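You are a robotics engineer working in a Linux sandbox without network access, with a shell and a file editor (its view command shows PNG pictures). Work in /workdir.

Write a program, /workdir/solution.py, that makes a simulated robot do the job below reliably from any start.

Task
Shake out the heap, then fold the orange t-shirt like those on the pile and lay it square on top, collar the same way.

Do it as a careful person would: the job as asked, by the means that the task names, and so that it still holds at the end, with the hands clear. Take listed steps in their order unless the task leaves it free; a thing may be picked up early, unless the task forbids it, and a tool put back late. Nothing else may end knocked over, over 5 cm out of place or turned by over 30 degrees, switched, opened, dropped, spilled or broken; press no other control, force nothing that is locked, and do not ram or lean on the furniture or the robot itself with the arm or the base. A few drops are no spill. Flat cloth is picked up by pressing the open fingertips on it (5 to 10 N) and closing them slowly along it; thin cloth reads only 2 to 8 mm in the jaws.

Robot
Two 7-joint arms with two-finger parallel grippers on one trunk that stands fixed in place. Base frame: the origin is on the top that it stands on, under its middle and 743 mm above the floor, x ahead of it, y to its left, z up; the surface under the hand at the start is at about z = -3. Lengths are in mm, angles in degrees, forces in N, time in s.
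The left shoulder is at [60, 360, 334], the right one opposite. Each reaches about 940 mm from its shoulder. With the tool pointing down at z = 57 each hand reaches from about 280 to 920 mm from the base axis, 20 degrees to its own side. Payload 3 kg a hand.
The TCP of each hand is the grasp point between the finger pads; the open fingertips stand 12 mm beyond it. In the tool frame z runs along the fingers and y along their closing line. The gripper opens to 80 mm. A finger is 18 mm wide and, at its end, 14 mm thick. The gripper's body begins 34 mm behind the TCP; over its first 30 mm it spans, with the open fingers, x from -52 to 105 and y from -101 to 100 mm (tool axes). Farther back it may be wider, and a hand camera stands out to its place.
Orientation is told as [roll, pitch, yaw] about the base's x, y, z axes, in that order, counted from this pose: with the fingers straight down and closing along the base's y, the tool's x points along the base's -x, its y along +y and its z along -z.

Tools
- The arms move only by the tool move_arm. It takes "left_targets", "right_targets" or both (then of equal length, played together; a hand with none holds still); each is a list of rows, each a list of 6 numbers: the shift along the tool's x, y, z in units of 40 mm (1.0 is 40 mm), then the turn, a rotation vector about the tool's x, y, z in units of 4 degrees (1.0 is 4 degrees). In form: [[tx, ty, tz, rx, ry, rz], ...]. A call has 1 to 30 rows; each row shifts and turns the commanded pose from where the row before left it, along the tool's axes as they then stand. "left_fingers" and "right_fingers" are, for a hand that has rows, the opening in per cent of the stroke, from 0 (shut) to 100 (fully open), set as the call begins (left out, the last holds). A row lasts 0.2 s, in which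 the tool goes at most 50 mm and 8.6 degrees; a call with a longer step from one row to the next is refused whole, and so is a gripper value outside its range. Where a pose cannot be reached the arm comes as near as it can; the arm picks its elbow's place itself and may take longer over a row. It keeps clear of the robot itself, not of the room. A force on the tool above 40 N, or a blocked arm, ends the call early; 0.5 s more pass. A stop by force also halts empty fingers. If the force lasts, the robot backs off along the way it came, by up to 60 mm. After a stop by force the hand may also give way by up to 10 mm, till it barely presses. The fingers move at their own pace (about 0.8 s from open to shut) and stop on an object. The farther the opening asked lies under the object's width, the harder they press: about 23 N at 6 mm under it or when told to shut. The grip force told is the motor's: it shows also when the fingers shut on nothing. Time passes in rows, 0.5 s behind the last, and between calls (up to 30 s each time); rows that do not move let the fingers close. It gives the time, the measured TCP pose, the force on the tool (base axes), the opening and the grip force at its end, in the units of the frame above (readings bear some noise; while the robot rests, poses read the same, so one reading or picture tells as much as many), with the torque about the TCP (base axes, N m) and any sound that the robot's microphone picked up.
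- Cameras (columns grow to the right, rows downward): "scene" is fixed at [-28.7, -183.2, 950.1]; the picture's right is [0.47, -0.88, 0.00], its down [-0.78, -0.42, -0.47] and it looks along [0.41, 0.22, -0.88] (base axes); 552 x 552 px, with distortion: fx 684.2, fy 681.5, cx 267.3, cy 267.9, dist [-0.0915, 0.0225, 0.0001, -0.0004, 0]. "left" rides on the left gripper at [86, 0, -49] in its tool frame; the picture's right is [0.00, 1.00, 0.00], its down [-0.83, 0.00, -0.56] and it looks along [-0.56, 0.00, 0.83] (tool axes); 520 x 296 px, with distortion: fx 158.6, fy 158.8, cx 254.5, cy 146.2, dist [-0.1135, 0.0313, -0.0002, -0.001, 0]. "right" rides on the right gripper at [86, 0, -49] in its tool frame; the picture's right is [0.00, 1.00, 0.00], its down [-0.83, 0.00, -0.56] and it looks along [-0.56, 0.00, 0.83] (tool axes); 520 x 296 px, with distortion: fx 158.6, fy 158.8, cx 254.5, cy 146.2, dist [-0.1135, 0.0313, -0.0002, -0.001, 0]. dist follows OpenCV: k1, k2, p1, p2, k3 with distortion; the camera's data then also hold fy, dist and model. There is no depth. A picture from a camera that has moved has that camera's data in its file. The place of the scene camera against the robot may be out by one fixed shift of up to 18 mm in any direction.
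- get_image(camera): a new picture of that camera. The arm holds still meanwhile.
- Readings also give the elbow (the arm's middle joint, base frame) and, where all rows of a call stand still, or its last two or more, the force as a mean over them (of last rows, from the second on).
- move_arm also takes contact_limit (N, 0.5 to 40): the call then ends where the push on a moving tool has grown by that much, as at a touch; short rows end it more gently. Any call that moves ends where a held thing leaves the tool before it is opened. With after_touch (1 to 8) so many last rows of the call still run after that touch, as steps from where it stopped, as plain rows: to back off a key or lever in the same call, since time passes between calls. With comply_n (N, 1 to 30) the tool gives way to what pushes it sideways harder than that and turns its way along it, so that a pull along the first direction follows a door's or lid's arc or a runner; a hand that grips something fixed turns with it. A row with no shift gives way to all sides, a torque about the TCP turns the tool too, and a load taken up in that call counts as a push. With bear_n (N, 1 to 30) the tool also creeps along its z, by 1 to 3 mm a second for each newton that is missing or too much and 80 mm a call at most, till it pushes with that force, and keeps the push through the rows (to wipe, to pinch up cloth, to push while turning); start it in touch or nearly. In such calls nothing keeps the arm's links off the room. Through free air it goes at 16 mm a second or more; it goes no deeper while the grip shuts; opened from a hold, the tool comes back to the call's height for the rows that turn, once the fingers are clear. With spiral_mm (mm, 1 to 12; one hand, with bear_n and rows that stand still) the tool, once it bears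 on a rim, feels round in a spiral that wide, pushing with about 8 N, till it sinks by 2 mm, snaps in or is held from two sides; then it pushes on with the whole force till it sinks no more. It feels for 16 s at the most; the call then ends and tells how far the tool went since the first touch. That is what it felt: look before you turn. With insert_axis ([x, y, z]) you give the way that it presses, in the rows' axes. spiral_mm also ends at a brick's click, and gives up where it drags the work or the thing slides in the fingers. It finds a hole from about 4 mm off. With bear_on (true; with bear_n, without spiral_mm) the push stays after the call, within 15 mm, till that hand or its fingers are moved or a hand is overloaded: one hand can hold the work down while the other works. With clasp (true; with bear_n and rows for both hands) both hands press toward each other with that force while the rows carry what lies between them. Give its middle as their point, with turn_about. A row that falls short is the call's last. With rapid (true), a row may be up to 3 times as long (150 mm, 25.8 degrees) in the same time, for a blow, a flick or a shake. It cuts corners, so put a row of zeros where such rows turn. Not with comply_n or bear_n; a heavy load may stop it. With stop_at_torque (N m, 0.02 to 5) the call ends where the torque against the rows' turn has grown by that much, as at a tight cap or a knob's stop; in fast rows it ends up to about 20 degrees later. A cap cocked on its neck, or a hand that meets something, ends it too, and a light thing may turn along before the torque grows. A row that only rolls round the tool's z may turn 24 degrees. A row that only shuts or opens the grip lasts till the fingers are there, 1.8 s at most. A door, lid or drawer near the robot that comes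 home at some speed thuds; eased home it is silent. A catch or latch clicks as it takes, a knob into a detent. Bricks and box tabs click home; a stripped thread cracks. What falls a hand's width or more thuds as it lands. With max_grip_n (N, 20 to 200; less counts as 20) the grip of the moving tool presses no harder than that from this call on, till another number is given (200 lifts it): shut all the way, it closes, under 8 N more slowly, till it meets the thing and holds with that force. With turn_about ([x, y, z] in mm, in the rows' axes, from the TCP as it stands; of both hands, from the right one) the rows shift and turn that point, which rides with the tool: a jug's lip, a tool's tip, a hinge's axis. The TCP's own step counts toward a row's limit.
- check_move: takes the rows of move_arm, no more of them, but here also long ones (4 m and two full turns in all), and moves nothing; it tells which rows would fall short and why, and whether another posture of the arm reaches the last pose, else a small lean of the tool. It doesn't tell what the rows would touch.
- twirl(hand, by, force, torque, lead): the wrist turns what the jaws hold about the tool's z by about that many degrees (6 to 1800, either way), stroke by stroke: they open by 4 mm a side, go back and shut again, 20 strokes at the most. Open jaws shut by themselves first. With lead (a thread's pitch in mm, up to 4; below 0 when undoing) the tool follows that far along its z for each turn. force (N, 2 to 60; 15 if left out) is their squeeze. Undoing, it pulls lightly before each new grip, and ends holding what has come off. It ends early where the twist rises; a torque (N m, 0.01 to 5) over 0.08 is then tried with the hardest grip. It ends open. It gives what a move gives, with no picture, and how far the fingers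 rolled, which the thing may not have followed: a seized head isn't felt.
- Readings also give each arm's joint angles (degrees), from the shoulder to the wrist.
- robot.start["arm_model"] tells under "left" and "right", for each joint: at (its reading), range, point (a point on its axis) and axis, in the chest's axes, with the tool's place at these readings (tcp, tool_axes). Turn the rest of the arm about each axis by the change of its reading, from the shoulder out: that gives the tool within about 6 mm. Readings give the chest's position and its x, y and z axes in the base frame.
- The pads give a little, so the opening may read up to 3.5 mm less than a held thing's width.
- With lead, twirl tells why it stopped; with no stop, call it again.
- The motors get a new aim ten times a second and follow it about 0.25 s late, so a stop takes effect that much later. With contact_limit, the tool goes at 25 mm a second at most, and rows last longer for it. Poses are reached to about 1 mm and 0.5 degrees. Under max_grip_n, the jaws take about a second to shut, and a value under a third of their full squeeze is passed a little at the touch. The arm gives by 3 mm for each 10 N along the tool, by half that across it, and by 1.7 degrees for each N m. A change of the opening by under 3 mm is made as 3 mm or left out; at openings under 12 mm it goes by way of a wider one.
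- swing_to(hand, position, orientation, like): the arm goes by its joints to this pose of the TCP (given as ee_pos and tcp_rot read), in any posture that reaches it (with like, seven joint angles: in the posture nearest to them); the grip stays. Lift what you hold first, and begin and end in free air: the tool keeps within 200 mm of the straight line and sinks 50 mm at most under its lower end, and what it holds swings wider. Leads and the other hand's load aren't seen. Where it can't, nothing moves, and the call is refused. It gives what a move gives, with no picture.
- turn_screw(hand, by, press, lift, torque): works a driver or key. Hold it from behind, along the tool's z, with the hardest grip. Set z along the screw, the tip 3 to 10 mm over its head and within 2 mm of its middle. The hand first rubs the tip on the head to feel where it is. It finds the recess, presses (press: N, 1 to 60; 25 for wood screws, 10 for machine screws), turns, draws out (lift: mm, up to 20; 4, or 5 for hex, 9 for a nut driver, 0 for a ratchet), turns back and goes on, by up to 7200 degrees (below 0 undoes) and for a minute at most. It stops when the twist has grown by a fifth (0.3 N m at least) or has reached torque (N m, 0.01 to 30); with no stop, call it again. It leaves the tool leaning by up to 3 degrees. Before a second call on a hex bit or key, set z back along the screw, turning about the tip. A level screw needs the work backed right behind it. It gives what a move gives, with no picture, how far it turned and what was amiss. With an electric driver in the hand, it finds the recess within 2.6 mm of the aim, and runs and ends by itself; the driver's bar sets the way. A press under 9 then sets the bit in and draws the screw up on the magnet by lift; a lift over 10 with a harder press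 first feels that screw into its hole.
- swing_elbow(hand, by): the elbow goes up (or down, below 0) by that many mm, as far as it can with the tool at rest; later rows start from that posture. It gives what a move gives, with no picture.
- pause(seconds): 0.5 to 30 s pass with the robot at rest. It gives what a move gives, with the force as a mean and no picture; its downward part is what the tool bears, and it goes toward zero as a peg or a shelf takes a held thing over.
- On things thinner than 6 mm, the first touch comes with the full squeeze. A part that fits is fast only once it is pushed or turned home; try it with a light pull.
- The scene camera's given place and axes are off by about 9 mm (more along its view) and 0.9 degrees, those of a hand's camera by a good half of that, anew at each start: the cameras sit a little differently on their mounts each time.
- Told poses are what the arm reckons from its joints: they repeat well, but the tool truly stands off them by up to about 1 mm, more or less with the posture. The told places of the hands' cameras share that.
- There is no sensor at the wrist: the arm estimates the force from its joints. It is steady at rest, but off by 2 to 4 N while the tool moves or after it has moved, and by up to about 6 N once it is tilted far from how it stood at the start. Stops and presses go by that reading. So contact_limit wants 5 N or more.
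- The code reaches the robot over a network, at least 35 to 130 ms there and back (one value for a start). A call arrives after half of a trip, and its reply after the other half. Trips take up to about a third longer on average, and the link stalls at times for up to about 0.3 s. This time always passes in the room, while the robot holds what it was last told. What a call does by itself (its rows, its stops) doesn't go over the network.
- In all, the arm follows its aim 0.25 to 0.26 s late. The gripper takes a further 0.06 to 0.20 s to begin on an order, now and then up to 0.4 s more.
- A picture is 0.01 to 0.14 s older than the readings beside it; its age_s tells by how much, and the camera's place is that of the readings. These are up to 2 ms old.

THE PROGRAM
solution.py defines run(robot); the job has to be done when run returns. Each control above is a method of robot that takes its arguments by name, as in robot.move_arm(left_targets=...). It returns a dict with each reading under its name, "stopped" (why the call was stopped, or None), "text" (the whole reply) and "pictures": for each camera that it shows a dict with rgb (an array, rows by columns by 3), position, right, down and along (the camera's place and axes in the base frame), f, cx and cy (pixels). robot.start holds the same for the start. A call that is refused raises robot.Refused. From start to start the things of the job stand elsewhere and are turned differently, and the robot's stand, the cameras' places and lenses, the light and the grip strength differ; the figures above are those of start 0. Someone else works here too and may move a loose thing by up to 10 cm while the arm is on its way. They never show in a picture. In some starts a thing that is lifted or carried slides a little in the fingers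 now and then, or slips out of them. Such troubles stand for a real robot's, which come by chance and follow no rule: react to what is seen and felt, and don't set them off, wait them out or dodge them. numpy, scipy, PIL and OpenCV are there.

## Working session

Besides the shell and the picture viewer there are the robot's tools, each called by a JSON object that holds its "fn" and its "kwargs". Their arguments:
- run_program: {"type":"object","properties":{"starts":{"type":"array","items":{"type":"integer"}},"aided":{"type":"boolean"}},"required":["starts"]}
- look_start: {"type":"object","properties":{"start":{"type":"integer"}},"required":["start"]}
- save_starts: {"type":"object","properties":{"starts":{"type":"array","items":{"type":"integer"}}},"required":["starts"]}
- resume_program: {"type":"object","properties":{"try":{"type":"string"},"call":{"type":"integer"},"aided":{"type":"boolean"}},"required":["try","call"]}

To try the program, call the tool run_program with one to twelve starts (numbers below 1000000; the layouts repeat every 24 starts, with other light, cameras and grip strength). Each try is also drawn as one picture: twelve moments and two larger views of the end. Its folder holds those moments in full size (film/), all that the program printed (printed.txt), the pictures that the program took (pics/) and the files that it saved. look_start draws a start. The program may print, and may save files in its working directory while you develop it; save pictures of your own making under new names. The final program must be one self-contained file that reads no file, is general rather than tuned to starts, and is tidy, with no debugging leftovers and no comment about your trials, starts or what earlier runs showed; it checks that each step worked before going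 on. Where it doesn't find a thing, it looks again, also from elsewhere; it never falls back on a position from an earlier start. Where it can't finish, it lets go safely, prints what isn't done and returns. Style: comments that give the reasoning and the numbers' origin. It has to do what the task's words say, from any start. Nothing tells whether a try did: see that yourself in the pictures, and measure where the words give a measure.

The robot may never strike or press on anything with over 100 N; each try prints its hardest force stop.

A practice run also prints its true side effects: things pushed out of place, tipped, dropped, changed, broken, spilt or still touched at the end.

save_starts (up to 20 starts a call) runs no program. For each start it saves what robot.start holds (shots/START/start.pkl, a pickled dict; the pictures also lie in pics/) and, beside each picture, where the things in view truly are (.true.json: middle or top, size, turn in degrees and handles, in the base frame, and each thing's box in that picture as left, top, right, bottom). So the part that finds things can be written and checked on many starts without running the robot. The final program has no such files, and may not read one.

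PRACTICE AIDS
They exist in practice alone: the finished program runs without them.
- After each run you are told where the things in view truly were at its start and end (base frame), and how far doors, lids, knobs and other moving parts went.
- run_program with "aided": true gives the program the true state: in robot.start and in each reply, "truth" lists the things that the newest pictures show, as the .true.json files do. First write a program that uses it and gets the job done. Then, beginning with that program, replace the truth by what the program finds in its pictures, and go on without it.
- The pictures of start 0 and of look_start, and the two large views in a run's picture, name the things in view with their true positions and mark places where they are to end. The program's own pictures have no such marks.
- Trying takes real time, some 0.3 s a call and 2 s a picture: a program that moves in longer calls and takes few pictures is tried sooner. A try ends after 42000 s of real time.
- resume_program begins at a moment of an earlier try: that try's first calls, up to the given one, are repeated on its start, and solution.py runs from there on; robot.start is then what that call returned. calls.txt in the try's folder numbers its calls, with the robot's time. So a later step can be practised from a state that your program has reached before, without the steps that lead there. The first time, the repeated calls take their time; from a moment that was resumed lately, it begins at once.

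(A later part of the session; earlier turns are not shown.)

```bash
cd /workdir && for s in 5 11 14; do echo == $s; grep -E "^\[" runs/044_start$s/log.txt | grep -B2 -A0 -E "SETBACK|blocked" | grep -v -E "FAIL|ELBOW|elbow" | sed -E 's/F\[[^]]*\] //g' | cut -c1-230 | head -12; done; grep eased runs/044_start14/log.txt | sort -k3 -n -r | head -3;  grep eased runs/044_start5/log.txt | sort -k3 -n -r | head -3
```

```text
== 5
[221s] t=123.1 carry>thread 3 None   r:[-277.0, -84.7, 67.9, 47.6, -17.7, -18.7] w9.0 J[ 42 -71 105 129] l:[-159.4, -59.5, 130.9, 41.0, 10.4, 58.4] w10.2 J[ 63  32  39 123]
[223s] t=125.7 carry>release 11 32   r:[-312.2, -62.9, 103.7, 48.6, -17.8, -16.3] w32.0 J[ 40 -71 102 124] l:[-150.4, -67.2, 158.2, 41.7, 10.5, 59.0] w32.2 J[ 61  29  40 122]
[223s] SETBACK , approached as far as the arm can: row 10 (row 10: the arm would meet the other arm; short by 8.0 mm and 0.0 degrees)
--
[224s] t=128.1 carry>release 8 32   r:[-313.1, -62.5, 106.4, 48.6, -17.8, -16.3] w32.0 J[ 40 -70 101 123] l:[-150.5, -67.3, 158.2, 41.7, 10.5, 59.0] w32.2 J[ 61  29  40 122]
[224s] SETBACK , approached as far as the arm can: row 1 (row 1: the arm would meet the other arm; short by 4.0 mm and 0.0 degrees)
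--
[226s] t=131.6 let_go>stay 1 40.0   l:[-150.5, -67.2, 158.6, 41.7, 10.5, 59.0] w40.2 J[ 61  29  40 122] r:[-314.2, -62.7, 108.9, 48.6, -17.8, -16.3] w40.0 J[ 40 -70 101 123]
[227s] t=132.4 let_go>rise 3 None   l:[-150.7, -67.1, 162.2, 41.7, 10.5, 59.0] w40.2 J[ 60  29  40 122] r:[-313.4, -62.9, 132.3, 48.6, -17.8, -16.3] w40.0 J[ 42 -69  98 124]
[227s] SETBACK , approached as far as the arm can: row 1 (row 1: the arm would meet the other arm; short by 4.0 mm and 0.0 degrees)
--
[228s] t=134.8 let_go>rise 2 None   l:[-150.3, -67.0, 164.3, 41.7, 10.5, 59.0] w40.2 J[ 60  28  40 122] r:[-314.0, -62.8, 156.6, 48.6, -17.8, -16.2] w40.0 J[ 43 -69  95 123]
== 11
[191s] t=120.0 carry>thread 3 None   r:[-280.7, -22.1, 68.4, 199.7, 18.1, 14.9] w10.4 J[ 30 -81 101 119] l:[-159.7, -44.9, 122.4, -165.3, -45.6, -49.3] w10.1 J[ 65  33  36 123]
[193s] t=122.3 carry>release 9 32   r:[-300.6, 13.8, 104.7, 199.6, 18.1, 14.8] w32.5 J[ 24 -80  98 111] l:[-150.3, -52.7, 143.8, -165.7, -45.6, -49.2] w32.0 J[ 63  31  36 122]
[193s] SETBACK , approached as far as the arm can: row 8 (row 8: the arm would meet the other arm; short by 8.0 mm and 0.0 degrees)
--
[198s] t=129.9 retrace>thread 7 None   r:[-285.0, -31.2, 135.8, 199.8, 16.8, 11.7] w32.5 J[-19 -16 158 128] l:[-134.2, -70.5, 159.6, -163.4, -44.0, -46.4] w32.0 J[ 72  25  25 122]
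[198s] SETBACK , approached as far as the arm can: row 2 (row 2: the arm would meet the other arm; short by 4.0 mm and 1.0 degrees)
[199s] t=130.7 retrace>thread 5 None   r:[-279.5, -45.9, 143.6, 199.4, 16.7, 10.4] w32.5 J[-18 -12 157 131] l:[-134.4, -70.4, 159.5, -163.5, -44.0, -46.4] w32.0 J[ 72  25  25 122]
[199s] SETBACK , approached as far as the arm can: row 1 (row 1: the arm would meet the other arm; short by 10.0 mm and 1.0 degrees)
[199s] t=131.5 retrace>thread 5 None  stopped in row 1 (left hand): the arm was blocked (arm near the other arm); the commanded  r:[-279.2, -45.9, 143.4, 199.4, 16.8, 10.5] w32.5 J[-18 -12 157 131] l:[-134.4, -70.4, 159.4, -163.5,
== 14
[167s] CHECK left hand would fall short: row 3, 4 (row 3: the arm would meet the other arm; short by 6.0 mm and 0.0 degrees; another posture of the arm reaches the last pose) {'right': [[-285.0, -295.0, 271.0, 26.0, 10.0, -58.0], 
[168s] t=73.5 rehearse>thread 5 None   r:[-285.2, -295.0, 310.7, 34.1, 7.6, -49.7] w80.1 J[128  -8  24 132] l:[-152.0, -274.1, 324.5, 25.6, 55.2, 6.3] w80.1 J[ 64  17  39 112]
[168s] SETBACK , approached as far as the arm can: row 3 (row 3: the arm would meet the other arm; short by 11.0 mm and 1.0 degrees)
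[169s] t=74.3 rehearse>thread 2 None  stopped in row 2 (left hand): the arm was blocked (arm near the other arm); the commanded  r:[-285.1, -295.2, 310.6, 33.8, 7.5, -49.6] w80.1 J[128  -8  24 132] l:[-151.8, -274.1, 324.6, 25.6, 
[169s] CHECK left hand would fall short: row 1 (row 1: the arm would meet the other arm; short by 18.0 mm and 1.0 degrees; another posture of the arm reaches the last pose) {'right': [[-285.0, -295.0, 271.0, 26.0, 10.0, -58.0], [-
[170s] t=75.6 retrace>thread 2 None   r:[-285.0, -294.4, 290.7, 30.1, 8.6, -53.7] w80.1 J[134  -4  17 133] l:[-151.9, -274.1, 324.5, 25.6, 55.2, 6.3] w80.1 J[ 64  17  39 112]
[170s] SETBACK , approached as far as the arm can: row 1 (row 1: the arm would meet the other arm; short by 27.0 mm and 2.0 degrees)
--
[217s] t=144.7 carry>thread 9 None   r:[-43.3, -199.1, 339.6, 209.6, 11.0, 18.5] w9.5 J[ 87 -67  33 159] l:[69.7, -126.5, 339.5, -144.3, -22.4, 8.0] w10.1 J[ 50 -22  33 141]
[218s] t=146.9 carry>thread 9 None   r:[-259.4, -265.9, 328.8, 191.6, 1.7, 16.9] w9.5 J[ 87 -59  53 144] l:[-117.7, -222.9, 329.3, -153.1, -56.9, -5.0] w10.1 J[ 62   4  36 124]
[218s] SETBACK , approached as far as the arm can: row 8 (row 8: the arm would meet the other arm; short by 14.0 mm and 3.0 degrees)
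[249s] eased 0 [] ['right'] [0. 0. 0.] fingr@0=-198 mastR@2=41 jointR@9=95
[87s] eased -23 [ -0.4   1.1  -2.6  -4.8  15.8   6.9 107.1 136.4 -50.   39.2] ['right', 'left'] [36.7 63.6 58.4] mastL@11=6 piler@10=8 pilel@9=8
[284s] eased -27 [ -0.9   2.   -4.7   0.4   5.5   9.5 121.1 119.2 -49.6  35.6] ['right', 'left'] [32.8 59.6 61. ] mastL@11=-2 pilel@10=0 piler@10=2
[250s] eased 0 [] ['right'] [0.1 3.2 2. ] fingr@0=-249 mastR@3=15 jointR@11=104
[331s] eased -16 [ 50.7  41.6   7.6 -11.3  19.2 -26.4 152.  111.  -23.3  43.4] ['right', 'left'] [ 9.6 24.4 69.3] pilel@10=-1 piler@10=0 mastL@9=10
[319s] eased -17 [ 126.4  -28.7  -64.2 -140.1   93.4  -53.7  119.5  107.6  -22.2   44. ] ['right', 'left'] [22.1 13.9 67.5] pilel@9=-1 piler@10=2 mastL@9=11
```

```bash
cd /workdir && python3 - <<'EOF'
import sys; sys.path.insert(0,'/workdir/dev')
from ed import *
sub(A,"[70, 0, -60, 32],\n","[73, 0, -58, 32], [-22, 0, -58, 30],\n")
sub(A,"gap((at[..., :7, :], radii[:7])","gap((at[..., :8, :], radii[:8])")
sub(J,"way[-1, :3] -= 45 *","way[-1, :3] -= 35 *")
EOF
grep -E "^\[" runs/044_start9/log.txt | grep -E "SWING|swing|approach|READY|CASE" | sed -E 's/F\[[^]]*\] //g' | cut -c1-190 | sed -n 8,30p
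```

```text
[16s] swing left [406. 272. 280.   0.  17.   0.] 17.3 [10.1, -19.7, 2.3, 145.3, 4.4, 71.1, 10.0] None
[19s] CASE 0 [ 203. -128.  511.]
[118s] swing right [ 269.4 -239.1  190.    53.2   21.1    4.5] 38.2 [31.4, -28.6, 0.9, 167.7, -3.2, 62.3, -18.4] None
[119s] swing left [494.5  12.  190.   92.6  37.4   4.5] 40.5 [20.4, 10.6, 13.9, 132.2, 62.4, 34.1, 72.4] None
[119s] SWING left [ 332.5 -125.4  190.    70.6   37.4    4.5] it found no way there; nothing moved
[121s] swing left [406.  271.7 280.   -0.2  16.9   0.1] 43.0 [11.7, -19.8, 0.8, 145.3, 3.9, 70.9, 10.5] None
[121s] SWING left [ 332.5 -125.4  190.    70.6   37.4    4.5] it found no way there; nothing moved
[122s] swing left [413.9 407.7 280.   21.8  16.9   0.1] 44.4 [-9.1, -19.8, -0.3, 145.4, 3.7, 70.8, 10.9] None
[122s] SWING left [ 332.5 -125.4  190.    70.6   37.4    4.5] it found no way there; nothing moved
[124s] swing left [494.5  12.  190.   92.6  37.4   4.5] 46.8 [13.5, 10.9, 21.2, 132.5, 61.3, 32.7, 73.1] None
[124s] swing right [ 299.5 -326.4  190.    31.2   21.1    4.5] 48.2 [10.2, -28.6, -0.1, 167.8, -3.6, 62.2, -18.1] None
[126s] t=50.6 approach>thread 8 None   l:[332.8, -123.8, 190.0, 70.7, 37.9, 4.9] w80.0 J[ 28  11  28 132] r:[269.0, -239.9, 189.9, 53.1, 20.6, 4.3] w80.0 J[ 24 -29   8 168]
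[146s] READY -10 ['left', 'right'] arms@0=7 jointR@0=11 jointL@7=15
[147s] swing left [222.9 348.7 286.4 127.5   5.1  32.2] 75.7 [-20.9, -54.8, 4.3, 168.5, 17.5, 96.3, 103.8] None
[148s] swing right [ 269.4 -239.1  190.    53.    21.2    4.5] 77.6 [31.1, -28.6, 0.9, 167.7, -3.0, 62.3, -18.1] None
[150s] swing left [494.5  12.  190.   91.4  37.5   4.5] 80.3 [17.3, 10.9, 16.8, 132.0, 61.0, 34.5, 72.2] None
[150s] SWING left [ 332.5 -125.4  190.    69.4   37.5    4.5] it found no way there; nothing moved
[151s] swing left [206.8 288.5 286.4 105.5   5.1  32.2] 83.0 [4.0, -55.1, 1.6, 168.8, 16.1, 95.5, 106.1] None
[152s] SWING left [ 332.5 -125.4  190.    69.4   37.5    4.5] it found no way there; nothing moved
[152s] swing left [222.9 348.7 286.4 127.5   5.1  32.2] 84.6 [-20.7, -55.2, 4.5, 168.6, 17.6, 96.1, 104.1] None
[153s] SWING left [ 332.5 -125.4  190.    69.4   37.5    4.5] it found no way there; nothing moved
[154s] swing left [494.5  12.  190.   91.4  37.5   4.5] 87.4 [16.7, 11.0, 17.5, 132.0, 61.1, 34.3, 72.1] None
[155s] swing right [ 299.5 -326.4  190.    31.    21.2    4.5] 88.8 [10.1, -28.4, 0.1, 167.6, -3.6, 62.4, -17.7] None
```

```bash
cd /workdir && python3 - <<'EOF'
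import sys; sys.path.insert(0,'/workdir/dev')
from ed import *
sub(S,'''    def __init__(self, grid, mask, orange, on_table):
        self.grid, self.mask, self.orange = grid, mask, orange
''','''    def __init__(self, grid, mask, orange, on_table, height=None):
        self.grid, self.mask, self.orange, self.height = grid, mask, orange, height
''')
sub(R,"Cloth(grid, mask, orange, on_table) for","Cloth(grid, mask, orange, on_table, height) for")
EOF
bash dev/build.sh; cat > dev/t46.py <<'EOF'
import sys,time; sys.path.insert(0,'/workdir/dev')
from show import *
from multiprocessing import Pool
def one(f):
    D=pickle.load(open(f,'rb')); t=D['truth'].get('shirt')
    if len(D['views'])<4 or not t or t['lies_open']>.45 and t['lies_open']<1.1 or D['views'][0][0]['position'][2]>380: return
    d=loadlook(f); q=np.array(t['corners'])[:,:2]; p=d['truth'].get('pile'); P=Frame(p['centre'][:2],p['yaw']+90) if p else d['pile']
    r=find_packet(d['V'],d['table'],d['z'],P,q.mean(0))
    if not r or not r[0].shows_print(): return
    c=r[0]; F=packet_frame(c); o=F.to_local(c.edge); e=P.to_local(c.edge)
    st=[]
    for ax,sg in ((0,-1),(0,1),(1,1),(1,-1)):
        side=o[(o[:,ax]*sg>40)&(abs(o[:,1-ax])<85),ax]*sg; st.append((o[:,ax]*sg).max()-np.median(side))
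    h=c.height[c.depth>8]; ink=c.grid.xy[c.inked&(c.depth>25)]; pr=find_print(d['V'],d['z']+np.median(h),F,40)
    return f"{f[5:8]} {f.split('start')[1][:-4].replace('/look',':')} off {np.int32(np.append(*P.offset_of(F)))} size {np.int32(np.ptp(o,axis=0))} stick {np.int32(st)} fill {c.area/np.ptp(o,axis=0).prod():.2f} h {np.int32(np.percentile(h,(50,90,99.5)))} top {t['top_z']-d['z']:.0f} ink {len(ink)*6.25:.0f} pr {pr and np.int32(np.append(*F.offset_of(pr)))}"
for r in Pool(2).imap(one,[f for p in sys.argv[1:] for f in sorted(glob.glob(f'runs/{p}/look*.pkl'))]):
    if r: print(r)
EOF
export OMP_NUM_THREADS=1 OPENBLAS_NUM_THREADS=1; python3 dev/t46.py '043*' 2>&1 | tail -50; python3 -c "
import pickle,glob
d=pickle.load(open(sorted(glob.glob('runs/043_start341/look*.pkl'))[-1],'rb')); print(d['truth'])"
```

```text
043 341:09 off [609 468 -11] size [231 199] stick [ 0 15  5  4] fill 0.89 h [28 36 42] top 40 ink 3875 pr [ 6  2 -1]
043 341:10 off [57  1 -3] size [260 233] stick [28  9 16 12] fill 0.79 h [64 76 84] top 86 ink 2912 pr [23  3  0]
043 341:11 off [9 1 0] size [245 232] stick [ 8 11 25  1] fill 0.82 h [64 74 82] top 88 ink 2812 pr [5 1 0]
043 341:12 off [2 9 0] size [242 211] stick [ 4 10  6  2] fill 0.90 h [64 70 74] top 74 ink 2844 pr [4 5 2]
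043 341:13 off [ 0 -1  1] size [242 224] stick [ 1 11 12  1] fill 0.89 h [62 70 74] top 74 ink 3000 pr [ 0  2 -2]
043 341:14 off [ 0 -1  2] size [242 239] stick [ 3 13 26  2] fill 0.83 h [62 70 74] top 74 ink 3012 pr [ 0  3 -2]
043 343:13 off [549 250  -8] size [229 222] stick [5 5 2 5] fill 0.91 h [28 38 48] top 47 ink 3056 pr [-14   3  -5]
043 343:14 off [22  2 -8] size [245 232] stick [8 6 7 5] fill 0.86 h [64 72 76] top 76 ink 3069 pr [-8 -1 -7]
043 343:15 off [ 8 14 -2] size [241 234] stick [8 5 4 5] fill 0.88 h [64 72 74] top 76 ink 2356 pr [-19   5  -1]
043 343:16 off [4 5 0] size [242 236] stick [4 4 4 8] fill 0.88 h [64 72 74] top 74 ink 2544 pr [-24   0  -6]
043 343:17 off [3 4 0] size [241 229] stick [6 2 2 7] fill 0.89 h [62 72 76] top 77 ink 2531 pr [-25   0  -6]
043 347:12 off [ -83  674 -178] size [234 196] stick [1 7 5 2] fill 0.94 h [26 34 40] top 41 ink 3388 pr [ 3 -2  1]
043 347:13 off [-38 680  37] size [237 196] stick [2 9 4 5] fill 0.92 h [26 34 38] top 38 ink 3206 pr [ 4 -6 -2]
043 347:14 off [ 45 -13  -5] size [253 236] stick [16 11  3  7] fill 0.82 h [64 80 94] top 96 ink 3131 pr [22 -1  1]
043 347:15 off [ 17 -12  -1] size [243 241] stick [ 4  6 11  9] fill 0.84 h [64 76 86] top 88 ink 2738 pr [0 5 6]
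043 347:16 off [17 -9  0] size [246 242] stick [ 6 11 13 11] fill 0.84 h [64 74 78] top 80 ink 2588 pr [-14   1   0]
043 347:17 off [ 11 -11   0] size [247 245] stick [ 5 13 14 11] fill 0.82 h [60 70 78] top 79 ink 2938 pr [-12   3   1]
043 347:18 off [  6 -15  -2] size [247 252] stick [ 6 15 14 19] fill 0.80 h [62 72 78] top 79 ink 2606 pr [-15   0   0]
043 347:19 off [  7 -15  -2] size [246 249] stick [ 5 15 13 19] fill 0.81 h [62 72 78] top 79 ink 2531 pr [-16   0   0]
043 347:20 off [ 4 -9  0] size [240 236] stick [ 2  9 19  7] fill 0.85 h [62 70 78] top 79 ink 2762 pr [-12  -4  -3]
043 351:11 off [642 416 -15] size [233 202] stick [ 2 12  4  3] fill 0.91 h [28 38 44] top 45 ink 3300 pr [-5 -5 -1]
043 351:12 off [ 72   0 -13] size [232 234] stick [ 9  7 12  7] fill 0.84 h [66 76 94] top 97 ink 3181 pr [ 4  4 -3]
043 351:13 off [6 7 0] size [243 235] stick [3 4 5 9] fill 0.86 h [64 72 84] top 91 ink 3069 pr [-1  1 -2]
043 351:14 off [ 1 -4  1] size [249 237] stick [ 4 10  5  9] fill 0.86 h [62 72 82] top 88 ink 3206 pr [-6 -2 -3]
043 351:15 off [ 0 -8  0] size [248 240] stick [ 4 11 14  7] fill 0.84 h [62 72 80] top 86 ink 3138 pr [-5 -1 -3]
043 351:16 off [ 1 -5  1] size [247 232] stick [ 2 10 11  4] fill 0.87 h [64 72 80] top 86 ink 3081 pr [-6 -3 -5]
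043 352:14 off [292 845  13] size [239 206] stick [2 9 9 3] fill 0.89 h [28 34 40] top 38 ink 3394 pr [ 11 -19  -4]
043 352:15 off [251 850   1] size [244 209] stick [ 3 13  7  7] fill 0.88 h [26 32 36] top 38 ink 3438 pr [ 10 -18  -3]
043 352:16 off [62 12 48] size [219 272] stick [15 13 34 25] fill 0.64 h [ 86 100 104] top 102 ink 1725 pr None
043 352:17 off [ 13 -29 -22] size [218 253] stick [ 6  9 31 12] fill 0.79 h [ 74  96 100] top 101 ink 1650 pr None
043 360:14 off [368 456 -16] size [219 206] stick [2 7 7 8] fill 0.90 h [28 34 40] top 55 ink 3094 pr [-6 10  3]
043 360:15 off [ 4  2 -2] size [234 203] stick [2 6 1 2] fill 0.94 h [68 76 80] top 82 ink 3169 pr [-5  5  4]
043 374:11 off [472 597   2] size [232 194] stick [ 1 21 12  3] fill 0.88 h [32 38 40] top 45 ink 3581 pr [ -3 -12  -1]
043 374:12 off [ 75 -26 -97] size [222 236] stick [ 8  3 18 17] fill 0.81 h [ 70  96 114] top 118 ink 456 pr None
043 378:23 off [527 410 -43] size [234 197] stick [0 6 5 1] fill 0.94 h [30 38 42] top 40 ink 3781 pr [ 4  1 -1]
043 382:13 off [ 490  206 -112] size [236 193] stick [1 8 1 5] fill 0.93 h [28 36 40] top 42 ink 3850 pr [1 1 1]
043 382:14 off [25  0 -6] size [227 252] stick [ 7  6 11 19] fill 0.82 h [70 78 94] top 102 ink 1944 pr [-9  1  7]
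043 382:15 off [-1 16 86] size [247 235] stick [10  5  5  8] fill 0.87 h [68 78 82] top 83 ink 1200 pr None
{'pile': {'name': 'folded orange t-shirt', 'centre': [-212.0, -65.0, 24.0], 'size': [215.0, 244.0, 21.0], 'yaw': -128.0, 'tilt': 0, 'foot_top_z': [14.0, 34.0]}, 'low': {'name': 'folded orange t-shirt', 'centre': [-202.0, -74.0, 3.0], 'size': [215.0, 244.0, 21.0], 'yaw': -131.0, 'tilt': 0, 'foot_top_z': [-9.0, 15.0]}, 'shirt': {'name': 'orange t-shirt', 'centre': [-220.0, -54.0, 45.0], 'corners': [[-64.0, -26.0, 27.0], [-246.0, 88.0, 48.0], [-365.0, -70.0, 41.0], [-208.0, -206.0, 45.0]], 'top_z': 68.0, 'own_corners': [[-90.0, -80.0, 39.0], [-162.0, -165.0, 44.0], [-237.0, -120.0, 46.0], [-203.0, -115.0, 54.0]], 'lies_open': 0.29, 'neck': [-127.0, -120.0, 41.0]}}
```

```bash
cd /workdir && cat > /tmp/p4.py <<'EOF'
import sys; sys.path.insert(0,'/workdir/dev')
from ed import *
between(S,'''
    def toward_collar''','''

class Lie''','')
sub(S,'''        self.inked = (self.depth > 10) & (orange < -0.2)
''','')
sub(S,"return self.inked.sum() * self.grid.cell ** 2 > 400","return ((self.depth > 10) & (self.orange < -0.2)).sum() * self.grid.cell ** 2 > 400")
sub(R,"def packet_frame(cloth):","def packet_frame(cloth, toward_collar):")
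sub(R,"cloth.toward_collar())","toward_collar)")
open(R,'a').write('''def faults(cloth, packet, front, floor):
    """By how much the folded shirt fails each measure of a neat one; front is its frame by its print."""
    outline, sides = packet.to_local(cloth.edge), heading(np.arange(0, 360, 90))
    juts = [reach.max() - np.median(reach[(reach > 0) & (abs(along) < 85)])
            for reach, along in zip(sides @ outline.T, left_of(sides) @ outline.T)]
    collar = packet.to_local(front.to_base((PILE_SIZE[0] / 2, 0)))
    return {"is not of the pile's size": abs(np.ptp(outline, axis=0) - PILE_SIZE).max() - LEEWAY,
            "has cloth sticking out": max(np.subtract(juts, (22, 15, 15, 15))),       # the neck juts out by its cut
            "is not smooth": np.percentile(cloth.height[cloth.depth > 8], 99.5) - floor - 48,
            "has its collar off the middle": abs(collar[1]) - 28}


''')
sub(R,'''def relief(''','''LEEWAY = 23                       # the 25 that the task allows in size and place, less the error of a scan


def relief(''')
between(J,'''    def inspect(self''','''        for _ in range(3):''','''    def inspect(self, guess):
        """See the packet on the table or the pile; gives it, its frame and its faults."""
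        spot = guess.origin
''')
between(J,'''        if not cloth.shows_print():
            raise Trouble("the folded''','''        # A pile that a drag''','''        top = self.table_z + np.median(cloth.height[cloth.mask])
        if not (front := find_print(self.views, top, Frame(cloth.middle, guess.angle), 40)):
            raise Trouble("the folded shirt doesn't show its front")
        packet = packet_frame(cloth, front.angle)
''')
sub(J,'''        return cloth, packet

    # -------- handling''','''        return cloth, packet, faults(cloth, packet, front, self.room.floor(cloth.edge).max())

    # -------- handling''')
between(J,'''    def stack(self''','''    def take_off''','''    def insist_on(self, excess):
        log('FAULTS', {k[-12:]: round(v) for k, v in excess.items()})
        if excess[worst := max(excess, key=excess.get)] > self.allowance:
            raise Trouble(f"the folded shirt {worst}")

    def stack(self, guess):
        """Bring the packet onto the pile, and draw the corners of its folded edge out to the pile's."""
        cloth, packet, excess = self.inspect(guess)
        self.insist_on({fault: by - 8 for fault, by in excess.items()})       # it settles as it is carried
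        tugs = 0
        for tries in range(1, 9):
            guess = packet
            with self.attempt("Stacking"):
                if misplacement(packet, self.room.pile) > 45:
                    guess = self.bring_nearer(packet, tries)
                else:
                    guess, tugs = tugs < 3 and self.pull(tug_plans(self.room, cloth, packet)), tugs + 1
            if not guess:
                break
            cloth, packet, excess = self.inspect(guess)
            log('STACK', guess.offset_of(packet), self.room.pile.offset_of(packet), misplacement(packet, self.room.pile), [round(v) for v in excess.values()])
        self.result = cloth, packet
        outline = self.room.pile.to_local(cloth.edge)
        off = abs(np.array([outline.max(0), -outline.min(0)]) - np.divide(PILE_SIZE, 2)).max()
        self.insist_on({**excess, "is not square on the pile": max(off, misplacement(packet, self.room.pile)) - LEEWAY})

''')
between(J,'''    def work(self''','''def run(robot)''','''    def work(self):
        self.survey()
        heap = self.last_seen
        for self.allowance in ALLOWANCES:
            try:
                return self.stack(self.fold_up(self.shake_out()))
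            except Trouble as trouble:
                if self.allowance == ALLOWANCES[-1]:
                    raise
                print(f"Beginning anew: {trouble}")
            self.let_go()
            self.take_off(heap)


ROUNDS, ALLOWANCES = 9, (0,)


''')
EOF
python3 /tmp/p4.py; for d in runs/04[123]_*; do n=${d##*start}; echo "L$((n%24)) $n: $(grep -E 'PLANS|FLAT|FOLD' $d/log.txt | awk '{if($2=="PLANS")printf "%s ",($3==60?"T":$3==50?"E":"G"); else if($2=="FLAT") printf "(%s%d) ",substr($3,1,1),$5; else {printf "f"}}')"; done | sort -V
```

```text
L0 48: T T E G (F32) G (F89) T E G (F19) ffff
L0 192: T E G (F30) G (F53) G (F40) G (F21) fffff
L0 360: T E G (F13) ffff
L1 49: T E G (F75) G (F66) G (F52) G (F35) G (F18) ffffff
L1 145: T E T E G (F16) G (F35) G (F20) ff
L1 361: T E G (F10) fffffffff
L2 170: T E G (F23) ffffff
L3 243: T E G (F16) f
L5 77: T E G (T11) G (F10) ffff
L5 269: T E G (F12) fff
L5 341: T E G (F22) fff
L7 55: T E G (F38) G (F28) G (F13) ffffff
L7 343: T E G (F19) fff
L9 33: T E G (F19) fffffff
L9 369: T E G (F23) G T E G (F44) G (F66) G 
L10 274: T E G (F15) ffff
L11 83: T E G (F32) G (F55) G (F15) ffff
L11 179: T E G (F14) ff
L11 347: T E (F83) G (F8) ffff
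L14 62: T E G (F60) G (F45) G (F14) ffffff
L14 374: T E G (F12) fff
L15 63: T E G (F28) G (F28) G (F24) fffff
L15 231: T E G (T16) G (F57) G (F15) ffffff
L15 351: T E G (F15) fff
L16 64: T T E T T E T E T 
L16 352: T E G (F27) G (F19) fffff
L17 89: T E G (F12) fffff
L18 90: T E T E G (F43) G (F47) G (F64) G (F59) G 
L18 162: T E G (F15) ffffffff
L18 378: T E G (F45) G (F23) ffffffff
L19 211: T E G (F13) fffff
L21 237: T E (F111) G (T26) G (F16) fffff
L21 357: T E T G E G (F13) G (F15) ffffffff
L22 46: T E G (F79) G (F90) G (F70) G (F29) fffff
L22 382: T E G (F18) fffff
L23 263: T E (F111) G (F14) fffffffff
```

```bash
cd /workdir && python3 - <<'EOF'
import sys; sys.path.insert(0,'/workdir/dev')
from ed import *
H='/workdir/dev/h2.py'
between(H,"_n=startno()//24","def quad","GRIP=(60,70)[startno()//24%2]\nlog('VARIANT',GRIP)\n")
between(H,"def _inspect2","","""def _inspect2(self,spot):
    try: c,p,x=_inspect(self,spot)
    finally: quad(self,'QUAD')
    e=self.room.pile.to_local(c.edge); log('EXT',e.min(0),e.max(0),'size',np.ptp(p.to_local(c.edge),axis=0),'frame',np.append(*self.room.pile.offset_of(p)),[round(v) for v in x.values()]); return c,p,x
Job.inspect=_inspect2
def push(self,cloth,side):
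    pile=self.room.pile; e=pile.to_local(cloth.edge); out=e[e[:,1]*side>max(e[:,1]*side)-8]; x=np.clip(out[:,0].mean()-10,-70,70); y=max(e[:,1]*side)
    xy=pile.to_base([(x,side*v) for v in (y+25,max(y+5,134),126,90,94)]); z=FINGERTIP+PILE_HEIGHT+np.array([-10,-10,3,6,45])
    ways=self.get_ready([(self.room.margin(w),w) for w in self.room.manned(hold(abreast(xy,0,0),z,[pile.angle]*5))])
    if ways:
        self.arms.follow(part(ways,0),GENTLE,36); self.arms.follow(part(ways,slice(1,None)),30); self.arms.rise(ways,150)
_stack=Job.stack
def _stack2(self,guess):
    self.result=None
    try: _stack(self,guess)
    finally:
        log('DONE')
        if self.result and misplacement(self.result[1],self.room.pile)<45:
            cloth,packet=self.result
            for side in (1,-1):
                e=self.room.pile.to_local(cloth.edge)[:,1]
                if np.ptp(e)>226 and (e*side).max()>116:
                    log('PUSH',side)
                    with self.attempt('push'): push(self,cloth,side)
                    cloth,packet,_=self.inspect(packet)
Job.stack=_stack2
ALLOWANCES=(10,)
""")
SH='/workdir/dev/simhook.py'
sub(SH,"def _insp(self,spot):\n    self.scan(spot);","def _insp(self,spot):\n    spot=spot.origin; self.scan(spot);")
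sub(SH,"return Cloth(G,m,m*1.,m+99.),g","return Cloth(G,m,m*1.,m+99.),g,{'x':-1}")
sub(P,"GRIP = 65","GRIP = 60")
EOF
bash dev/build.sh; export OMP_NUM_THREADS=1 OPENBLAS_NUM_THREADS=1; timeout 570 python3 dev/sim.py $(seq 24 47) 2>&1
```

```text
24 47s T9 E33 G15d fo24 fo20 sl-9 fo6 pu56
25 42s T35 E9 G4h fo7 sl12 sl18 fo21 sl-52 fo-15 sl-16 _c-4
26 25s T40 E38 G36h fo35 fo-8 sl-41 fo2 _c-5 pu104
27 26s T35 E3 G8d fo21 fo4 sl-44 fo-3 _c-3 pu18
28 73s T23 E-19 G13d fo-1 fo-8 sl14 fo18 _c-9 pu72
29 75s T38 E32 G34d fo31 sl13 fo23 sl11 fo17 _c-24 pu-12
30 76s T29 E-32 G-2d fo-8 fo-10 sl-81 fo-1 _c-19 pu63 pu58
31 61s T-3 E22 G21d fo9 fo-14 sl-4 fo7 _c-18 pu92 pu104
32 15s T17 E2 G-29d fo21 fo2 sl-53 sl-32 fo-11 _c-5
33 20s T9 E-6 G-31d fo-2 fo-8 sl-61 fo-14 _c-5
34 49s T37 E6 G8d fo-1 fo-8 sl2 fo18 _c-7 pu59 pu59
35 76s T40 E35 G37d fo76 fo37 sl14 fo29 _c-14 pu-18
36 43s T18 E-11 G-58s fo-3 sl11 sl11 fo12 sl-21 fo-3 sl-56 _c-5
37 41s T25 E0 G-10d fo-3 fo-8 sl-12 fo-6 sl-3 _c-5 pu22
38 35s T27 E22 G34d fo22 fo-8 sl18 fo31 _c-28 pu29
39 31s T38 E30 G40d fo29 fo28 fo18 _c-17 pu4 pu58
40 45s T39 E33 G26d fo76 fo34 sl-20 fo11 _c-14
41 57s T40 E36 G34d fo76 fo28 sl-26 fo3 _c-23 pu57
42 29s T40 E35 G24d fo61 fo9 fo12 _c-14 pu41
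43 14s T25 E-13 G4d fo11 sl19 sl21 fo23 sl12 fo25 _c-2
44 13s T28 E3 G20d fo23 fo2 sl-6 fo-2 sl-47 _c-1 pu104
45 13s T35 E36 G5d fo9 sl24 fo31 sl-49 fo0 _c-5
46 27s T37 E36 G38d fo45 fo6 fo-8 _c-24 pu23 pu38
47 29s T12 E24 G9d fo7 sl19 sl15 fo24 sl-33 fo-2 _c-6 pu-18
```

```bash
cd /workdir
bash dev/build.sh dev/hook.py dev/h2.py; rm -rf /tmp/src045; cp -r src /tmp/src045; python3 -m pyflakes solution.py 2>/dev/null | head
```

```text
(no output)
```

{"fn": "run_program", "kwargs": {"starts": [385,411,388,414,396,421,386,416,404,422,401,431], "aided": true}}

```text
start 385: the program ran to its end; ended at 436 s after 232 calls; force stops 0; side effects: none; picture: runs/045_start385/film.png
truly, at the start (base frame, mm): orange t-shirt middle [239.0, -25.0, 27.0], its own corners (two of the hem, then the upper outer ends) [[269.0, 32.0, -7.0], [262.0, -37.0, -7.0], [155.0, -82.0, -4.0], [196.0, -14.0, -7.0]], the middle of its top edge [211.0, -12.0, 60.0], 17% lying open; folded orange t-shirt middle [597.0, 203.0, 23.0], turned 65.0 degrees; folded orange t-shirt middle [585.0, 210.0, 2.0], turned 63.0 degrees
truly, at the end (base frame, mm): orange t-shirt middle [287.0, -3.0, -4.0], its own corners (two of the hem, then the upper outer ends) [[595.0, 8.0, -6.0], [427.0, -247.0, 5.0], [116.0, -82.0, 15.0], [330.0, 277.0, -7.0]], the middle of its top edge [100.0, 112.0, -6.0], 95% lying open
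A fold went wrong: stopped in row 9 (right hand): the held thing left the tool; the commanded pose is now the measured one
Not done: a fold came out untidy

start 411: the program ran to its end; ended at 476 s after 302 calls; force stops 0; side effects: none; picture: runs/045_start411/film.png
truly, at the start (base frame, mm): orange t-shirt middle [258.0, 10.0, 35.0], its own corners (two of the hem, then the upper outer ends) [[305.0, 55.0, 1.0], [276.0, -8.0, 1.0], [161.0, -18.0, 3.0], [221.0, 35.0, 0.0]], the middle of its top edge [235.0, 31.0, 68.0], 17% lying open; folded orange t-shirt middle [677.0, 173.0, 31.0], turned 50.0 degrees; folded orange t-shirt middle [667.0, 183.0, 10.0], turned 48.0 degrees
truly, at the end (base frame, mm): orange t-shirt middle [685.0, 167.0, 56.0], its own corners (two of the hem, then the upper outer ends) [[600.0, 244.0, 50.0], [608.0, 235.0, 45.0], [634.0, 155.0, 70.0], [660.0, 102.0, 50.0]], the middle of its top edge [601.0, 239.0, 61.0], 26% lying open; folded orange t-shirt middle [677.0, 173.0, 31.0], turned 50.0 degrees; folded orange t-shirt middle [667.0, 183.0, 10.0], turned 48.0 degrees
The shirt is folded and lies on the pile.

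start 388: the program ran to its end; ended at 777 s after 383 calls; force stops 0; side effects: none; picture: runs/045_start388/film.png
truly, at the start (base frame, mm): orange t-shirt middle [207.0, -22.0, 33.0], its own corners (two of the hem, then the upper outer ends) [[260.0, 15.0, -1.0], [222.0, -43.0, -1.0], [106.0, -35.0, 2.0], [174.0, 8.0, -1.0]], the middle of its top edge [188.0, 2.0, 66.0], 17% lying open; folded orange t-shirt middle [592.0, 191.0, 29.0], turned 18.0 degrees; folded orange t-shirt middle [595.0, 202.0, 8.0], turned 15.0 degrees
truly, at the end (base frame, mm): orange t-shirt middle [314.0, -78.0, 4.0], its own corners (two of the hem, then the upper outer ends) [[590.0, -113.0, -1.0], [437.0, -280.0, 0.0], [176.0, -108.0, 6.0], [310.0, 133.0, 1.0]], the middle of its top edge [133.0, 27.0, -1.0], 80% lying open; folded orange t-shirt middle [594.0, 190.0, 29.0], turned 20.0 degrees; folded orange t-shirt middle [597.0, 202.0, 8.0], turned 17.0 degrees
Not done: the shirt would not lie flat

start 414: the program ran to its end; ended at 1466 s after 856 calls; force stops 0; side effects: none; picture: runs/045_start414/film.png
truly, at the start (base frame, mm): orange t-shirt middle [199.0, -14.0, 27.0], its own corners (two of the hem, then the upper outer ends) [[227.0, 45.0, -7.0], [223.0, -24.0, -7.0], [118.0, -75.0, -4.0], [156.0, -4.0, -7.0]], the middle of its top edge [171.0, -2.0, 61.0], 17% lying open; folded orange t-shirt middle [583.0, 147.0, 23.0], turned 60.0 degrees; folded orange t-shirt middle [573.0, 155.0, 2.0], turned 57.0 degrees
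truly, at the end (base frame, mm): orange t-shirt middle [599.0, 136.0, 49.0], its own corners (two of the hem, then the upper outer ends) [[501.0, 187.0, 50.0], [507.0, 224.0, 41.0], [632.0, 137.0, 45.0], [586.0, 112.0, 49.0]], the middle of its top edge [511.0, 205.0, 63.0], 26% lying open; folded orange t-shirt middle [583.0, 147.0, 23.0], turned 60.0 degrees; folded orange t-shirt middle [573.0, 155.0, 2.0], turned 57.0 degrees
The shirt is folded and lies on the pile.

start 396: the program ran to its end; ended at 793 s after 390 calls; force stops 0; side effects: none; picture: runs/045_start396/film.png
truly, at the start (base frame, mm): orange t-shirt middle [140.0, -102.0, 25.0], its own corners (two of the hem, then the upper outer ends) [[191.0, -62.0, -8.0], [156.0, -122.0, -8.0], [41.0, -121.0, -6.0], [105.0, -74.0, -9.0]], the middle of its top edge [119.0, -79.0, 59.0], 17% lying open; folded orange t-shirt middle [503.0, 90.0, 21.0], turned 56.0 degrees; folded orange t-shirt middle [493.0, 99.0, 0.0], turned 54.0 degrees
truly, at the end (base frame, mm): orange t-shirt middle [270.0, -68.0, 3.0], its own corners (two of the hem, then the upper outer ends) [[289.0, -166.0, 26.0], [418.0, -164.0, -8.0], [439.0, -201.0, 11.0], [105.0, 160.0, 3.0]], the middle of its top edge [202.0, -103.0, 6.0], 34% lying open; folded orange t-shirt middle [503.0, 90.0, 21.0], turned 56.0 degrees; folded orange t-shirt middle [493.0, 99.0, 0.0], turned 54.0 degrees
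Not done: the shirt would not lie flat

start 421: the program ran to its end; ended at 491 s after 312 calls; force stops 0; side effects: none; picture: runs/045_start421/film.png
truly, at the start (base frame, mm): orange t-shirt middle [227.0, 31.0, 25.0], its own corners (two of the hem, then the upper outer ends) [[246.0, 93.0, -8.0], [252.0, 24.0, -9.0], [156.0, -41.0, -6.0], [183.0, 35.0, -9.0]], the middle of its top edge [197.0, 39.0, 59.0], 17% lying open; folded orange t-shirt middle [652.0, 106.0, 21.0], turned 56.0 degrees; folded orange t-shirt middle [644.0, 117.0, 0.0], turned 53.0 degrees
truly, at the end (base frame, mm): orange t-shirt middle [662.0, 98.0, 46.0], its own corners (two of the hem, then the upper outer ends) [[559.0, 148.0, 44.0], [572.0, 167.0, 48.0], [609.0, 74.0, 57.0], [677.0, 43.0, 40.0]], the middle of its top edge [569.0, 164.0, 53.0], 25% lying open; folded orange t-shirt middle [652.0, 106.0, 21.0], turned 56.0 degrees; folded orange t-shirt middle [644.0, 117.0, 0.0], turned 53.0 degrees
A shake went wrong: stopped in row 2 (left hand): the arm was blocked (arm near the other arm); the commanded pose is now the measured one
The shirt is folded and lies on the pile.

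start 386: the program ran to its end; ended at 512 s after 323 calls; force stops 0; side effects: none; picture: runs/045_start386/film.png
truly, at the start (base frame, mm): orange t-shirt middle [412.0, -149.0, 34.0], its own corners (two of the hem, then the upper outer ends) [[361.0, -110.0, 0.0], [427.0, -128.0, 0.0], [454.0, -241.0, 3.0], [393.0, -190.0, -1.0]], the middle of its top edge [395.0, -175.0, 67.0], 17% lying open
truly, at the end (base frame, mm): orange t-shirt middle [441.0, 360.0, 54.0], its own corners (two of the hem, then the upper outer ends) [[362.0, 280.0, 55.0], [297.0, 362.0, 40.0], [399.0, 320.0, 45.0], [482.0, 262.0, 42.0]], the middle of its top edge [338.0, 313.0, 42.0], 27% lying open; folded orange t-shirt middle [445.0, 353.0, 30.0], turned 122.0 degrees; folded orange t-shirt middle [433.0, 348.0, 9.0], turned 119.0 degrees
The shirt is folded and lies on the pile.

start 416: the program ran to its end; ended at 694 s after 438 calls; force stops 0; side effects: none; picture: runs/045_start416/film.png
truly, at the start (base frame, mm): orange t-shirt middle [162.0, 37.0, 26.0], its own corners (two of the hem, then the upper outer ends) [[143.0, 99.0, -8.0], [187.0, 46.0, -8.0], [144.0, -62.0, -6.0], [124.0, 15.0, -9.0]], the middle of its top edge [134.0, 27.0, 59.0], 17% lying open; folded orange t-shirt middle [399.0, 358.0, 22.0], turned 101.0 degrees; folded orange t-shirt middle [386.0, 357.0, 1.0], turned 98.0 degrees
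truly, at the end (base frame, mm): orange t-shirt middle [415.0, 370.0, 45.0], its own corners (two of the hem, then the upper outer ends) [[325.0, 362.0, 38.0], [331.0, 374.0, 41.0], [387.0, 356.0, 40.0], [357.0, 322.0, 42.0]], the middle of its top edge [287.0, 369.0, 34.0], 29% lying open; folded orange t-shirt middle [399.0, 359.0, 22.0], turned 100.0 degrees; folded orange t-shirt middle [386.0, 357.0, 1.0], turned 98.0 degrees
A shake went wrong: a pinch caught no cloth
A fold went wrong: stopped in row 12 (right hand): the held thing left the tool; the commanded pose is now the measured one
Not done: the folded shirt is not of the pile's size

start 404: the program ran to its end; ended at 635 s after 400 calls; force stops 0; side effects: none; picture: runs/045_start404/film.png
truly, at the start (base frame, mm): orange t-shirt middle [285.0, -222.0, 30.0], its own corners (two of the hem, then the upper outer ends) [[274.0, -158.0, -3.0], [311.0, -217.0, -3.0], [254.0, -318.0, -1.0], [244.0, -239.0, -4.0]], the middle of its top edge [255.0, -229.0, 64.0], 17% lying open
truly, at the end (base frame, mm): orange t-shirt middle [384.0, 263.0, 53.0], its own corners (two of the hem, then the upper outer ends) [[285.0, 281.0, 47.0], [271.0, 292.0, 44.0], [400.0, 337.0, 48.0], [366.0, 304.0, 61.0]], the middle of its top edge [277.0, 256.0, 46.0], 24% lying open; folded orange t-shirt middle [372.0, 256.0, 26.0], turned 84.0 degrees; folded orange t-shirt middle [362.0, 270.0, 6.0], turned 81.0 degrees
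The shirt is folded and lies on the pile.

start 422: the program ran to its end; ended at 884 s after 534 calls; force stops 0; side effects: none; picture: runs/045_start422/film.png
truly, at the start (base frame, mm): orange t-shirt middle [139.0, 68.0, 27.0], its own corners (two of the hem, then the upper outer ends) [[104.0, 14.0, -6.0], [117.0, 82.0, -6.0], [228.0, 117.0, -4.0], [181.0, 52.0, -7.0]], the middle of its top edge [166.0, 53.0, 61.0], 17% lying open
truly, at the end (base frame, mm): orange t-shirt middle [-325.0, -33.0, 46.0], its own corners (two of the hem, then the upper outer ends) [[-260.0, -118.0, 40.0], [-282.0, -165.0, 50.0], [-283.0, -51.0, 47.0], [-234.0, -11.0, 45.0]], the middle of its top edge [-279.0, -128.0, 40.0], 28% lying open; folded orange t-shirt middle [-318.0, -45.0, 23.0], turned -143.0 degrees; folded orange t-shirt middle [-321.0, -67.0, 3.0], turned -149.0 degrees
The shirt is folded and lies on the pile.

start 401: the program ran to its end; ended at 1307 s after 736 calls; force stops 0; side effects: none; picture: runs/045_start401/film.png
truly, at the start (base frame, mm): orange t-shirt middle [136.0, 138.0, 35.0], its own corners (two of the hem, then the upper outer ends) [[174.0, 190.0, 1.0], [157.0, 123.0, 1.0], [45.0, 92.0, 4.0], [95.0, 155.0, 1.0]], the middle of its top edge [110.0, 154.0, 68.0], 17% lying open; folded orange t-shirt middle [634.0, 355.0, 31.0], turned 52.0 degrees; folded orange t-shirt middle [624.0, 364.0, 10.0], turned 49.0 degrees
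truly, at the end (base frame, mm): orange t-shirt middle [652.0, 329.0, 55.0], its own corners (two of the hem, then the upper outer ends) [[554.0, 415.0, 48.0], [574.0, 425.0, 51.0], [592.0, 328.0, 70.0], [637.0, 264.0, 50.0]], the middle of its top edge [567.0, 387.0, 63.0], 26% lying open; folded orange t-shirt middle [633.0, 358.0, 31.0], turned 51.0 degrees; folded orange t-shirt middle [624.0, 367.0, 10.0], turned 48.0 degrees
The shirt is folded and lies on the pile.

start 431: the program ran to its end; ended at 646 s after 398 calls; force stops 0; side effects: none; picture: runs/045_start431/film.png
truly, at the start (base frame, mm): orange t-shirt middle [232.0, 48.0, 30.0], its own corners (two of the hem, then the upper outer ends) [[213.0, -14.0, -4.0], [207.0, 55.0, -4.0], [302.0, 120.0, -1.0], [276.0, 45.0, -4.0]], the middle of its top edge [262.0, 41.0, 63.0], 17% lying open
truly, at the end (base frame, mm): orange t-shirt middle [-140.0, -142.0, 49.0], its own corners (two of the hem, then the upper outer ends) [[-71.0, -223.0, 32.0], [-92.0, -247.0, 28.0], [-99.0, -164.0, 46.0], [-63.0, -83.0, 46.0]], the middle of its top edge [-88.0, -234.0, 37.0], 25% lying open; folded orange t-shirt middle [-154.0, -117.0, 26.0], turned -142.0 degrees; folded orange t-shirt middle [-159.0, -134.0, 5.0], turned -145.0 degrees
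The shirt is folded and lies on the pile.
```

```bash
cd /workdir; for d in runs/045_*; do n=${d##*start}; echo "L$((n%24)) $n G$(grep VARIANT $d/log.txt | cut -d' ' -f3) $(tail -1 $d/log.txt | cut -d' ' -f1): $(grep -E 'PLANS|FLAT|FOLD|SLID' $d/log.txt | awk '{if($2=="PLANS")printf "%s ",($3==60?"T":$3==50?"E":"G"); else if($2=="FLAT") printf "(%s%d) ",substr($3,1,1),$5; else if($2=="SLID") printf "s"; else {printf "f"}}')"; grep -E "EXT|PUSH" $d/log.txt | sed -E 's/\.[0-9]?//g; s/ +/ /g; s/^\[[0-9]*s\] (EXT)?/   /' ; done
```

```text
L1 385 G60 [1598s]: T E G (T18) G (F11) ff
L2 386 G60 [2268s]: T E G (F15) ffsfsf
    [248 316] [484 525] size [239 210] frame [371 414 -1] [-18, 2, -8, -21]
    [-115 -129] [123 96] size [238 225] frame [ 10 -10 -0] [-13, -1, -10, -18]
L4 388 G60 [3336s]: T E T E G (F56) G (F48) G (F71) G (F53) G 
L12 396 G60 [2985s]: T E T E T E T E T E T E T T T 
L17 401 G60 [4470s]: T T T T E G (T15) G (F48) G (F13) fsffsfssfffsfs
    [-131 144] [ 73 377] size [227 189] frame [-28 251 -84] [2, -11, -8, -14]
    [228 7] [473 236] size [228 189] frame [361 126 14] [2, -12, -12, -15]
    [-117 -105] [121 96] size [238 201] frame [ 7 -4 0] [-10, -10, -12, -24]
    [-127 -101] [118 103] size [241 205] frame [ 2 5 -3] [-13, -8, -14, -20]
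    [-132 -103] [120 103] size [253 207 ] frame [-1 -1 2] [-14, -9, -10, -26]
    [-139 -113] [118 109] size [253 223] frame [-7 4 -4] [-13, -1, -14, -18]
L20 404 G60 [2828s]: T E G (T58) G (F15) fffsfs
    [-353 297 ] [-120 507] size [225 190] frame [-259 409 169] [1, -6, -4, -22]
    [-238 317] [ 31 584] size [235 191] frame [-92 441 -34] [1, -6, -4, -25]
    [-117 -103] [111 100] size [229 204] frame [ 9 -3 0] [-9, -7, -6, -14]
L3 411 G70 [2242s]: T E G (F18) ffsfsf
    [116 2] [391 274] size [234 196] frame [266 134 -37] [-4, -11, -50, -27]
    [-122 -106] [115 100] size [236 205] frame [ 2 -2 -1] [-14, -12, -8, -28]
L6 414 G70 [4430s]: T E G (F37) G (F49) G (T35) G (T14) G (F19) fsfsfsfsffsfsffsff
    [120 74] [392 343] size [238 198] frame [274 196 -34] [-6, -9, -6, -6]
    [-121 -105] [118 110] size [240 216] frame [5 2 0] [-19, -9, -8, -4]
L8 416 G70 [2561s]: T E G G (F15) ffsffsf
    [-106 200] [151 456] size [231 231] frame [ 21 310 -103] [-7, -9, 2, 4]
    [-129 -125] [114 124] size [244 249] frame [-4 -2 -0] [12, -5, -18, 4]
   PUSH 1
    [-130 -126] [115 111] size [240 234 ] frame [-4 -9 -4] [-4, -9, -18, -9]
   PUSH -1
    [-131 -118] [116 111] size [242 232] frame [-3 -4 -4] [-6, -3, -6, -7]
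L13 421 G70 [2422s]: T E G (F13) ffsfsf
    [204 87] [459 337] size [237 187] frame [342 207 -23] [4, -11, -6, -22]
    [-123 -105] [112 98] size [235 203 ] frame [ 1 -2 -0] [-11, -12, -12, -26]
L14 422 G70 [3380s]: T E G (T73) G (F17) fsffsffsf
    [312 596] [550 816] size [232 191] frame [441 703 -9] [0, -9, -12, -19]
    [ -17 -140] [249 117] size [244 215] frame [124 -14 -25 ] [-22, -10, -4, -21]
    [-122 -96] [134 124] size [250 221] frame [ 6 13 4] [-16, -1, -10, -20]
    [-131 -108] [129 112 ] size [251 221] frame [-1 -0 5] [-16, -9, -14, -16]
    [-133 -100] [121 116] size [249 218] frame [-2 7 2] [-18, -10, -12, -12]
    [-138 -118] [121 115 ] size [253 231] frame [-4 -4 3] [-7, -4, -12, -10]
   PUSH -1
    [-139 -109] [121 115 ] size [252 222] frame [-5 -1 4] [-15, -3, -12, -6]
L23 431 G70 [2646s]: T E G (F46) G (F18) fffsf
    [215 446] [470 681] size [231 192] frame [356 563 -16] [0, -12, -12, -17]
    [-107 -120] [143 108] size [250 228] frame [ 26 -13 0] [-9, 7, -10, -16]
   PUSH -1
    [-102 -109] [144 113] size [247 222] frame [ 25 -10 1] [-16, 11, -12, -15]
```

```bash
cd /workdir && export OMP_NUM_THREADS=1; S=230 C=4 python3 dev/t37.py 045 386:-1 401:-1 404:-1 411:-1 414:-1 421:-1 422:-1 431:-1
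```

```text
(no output)
```

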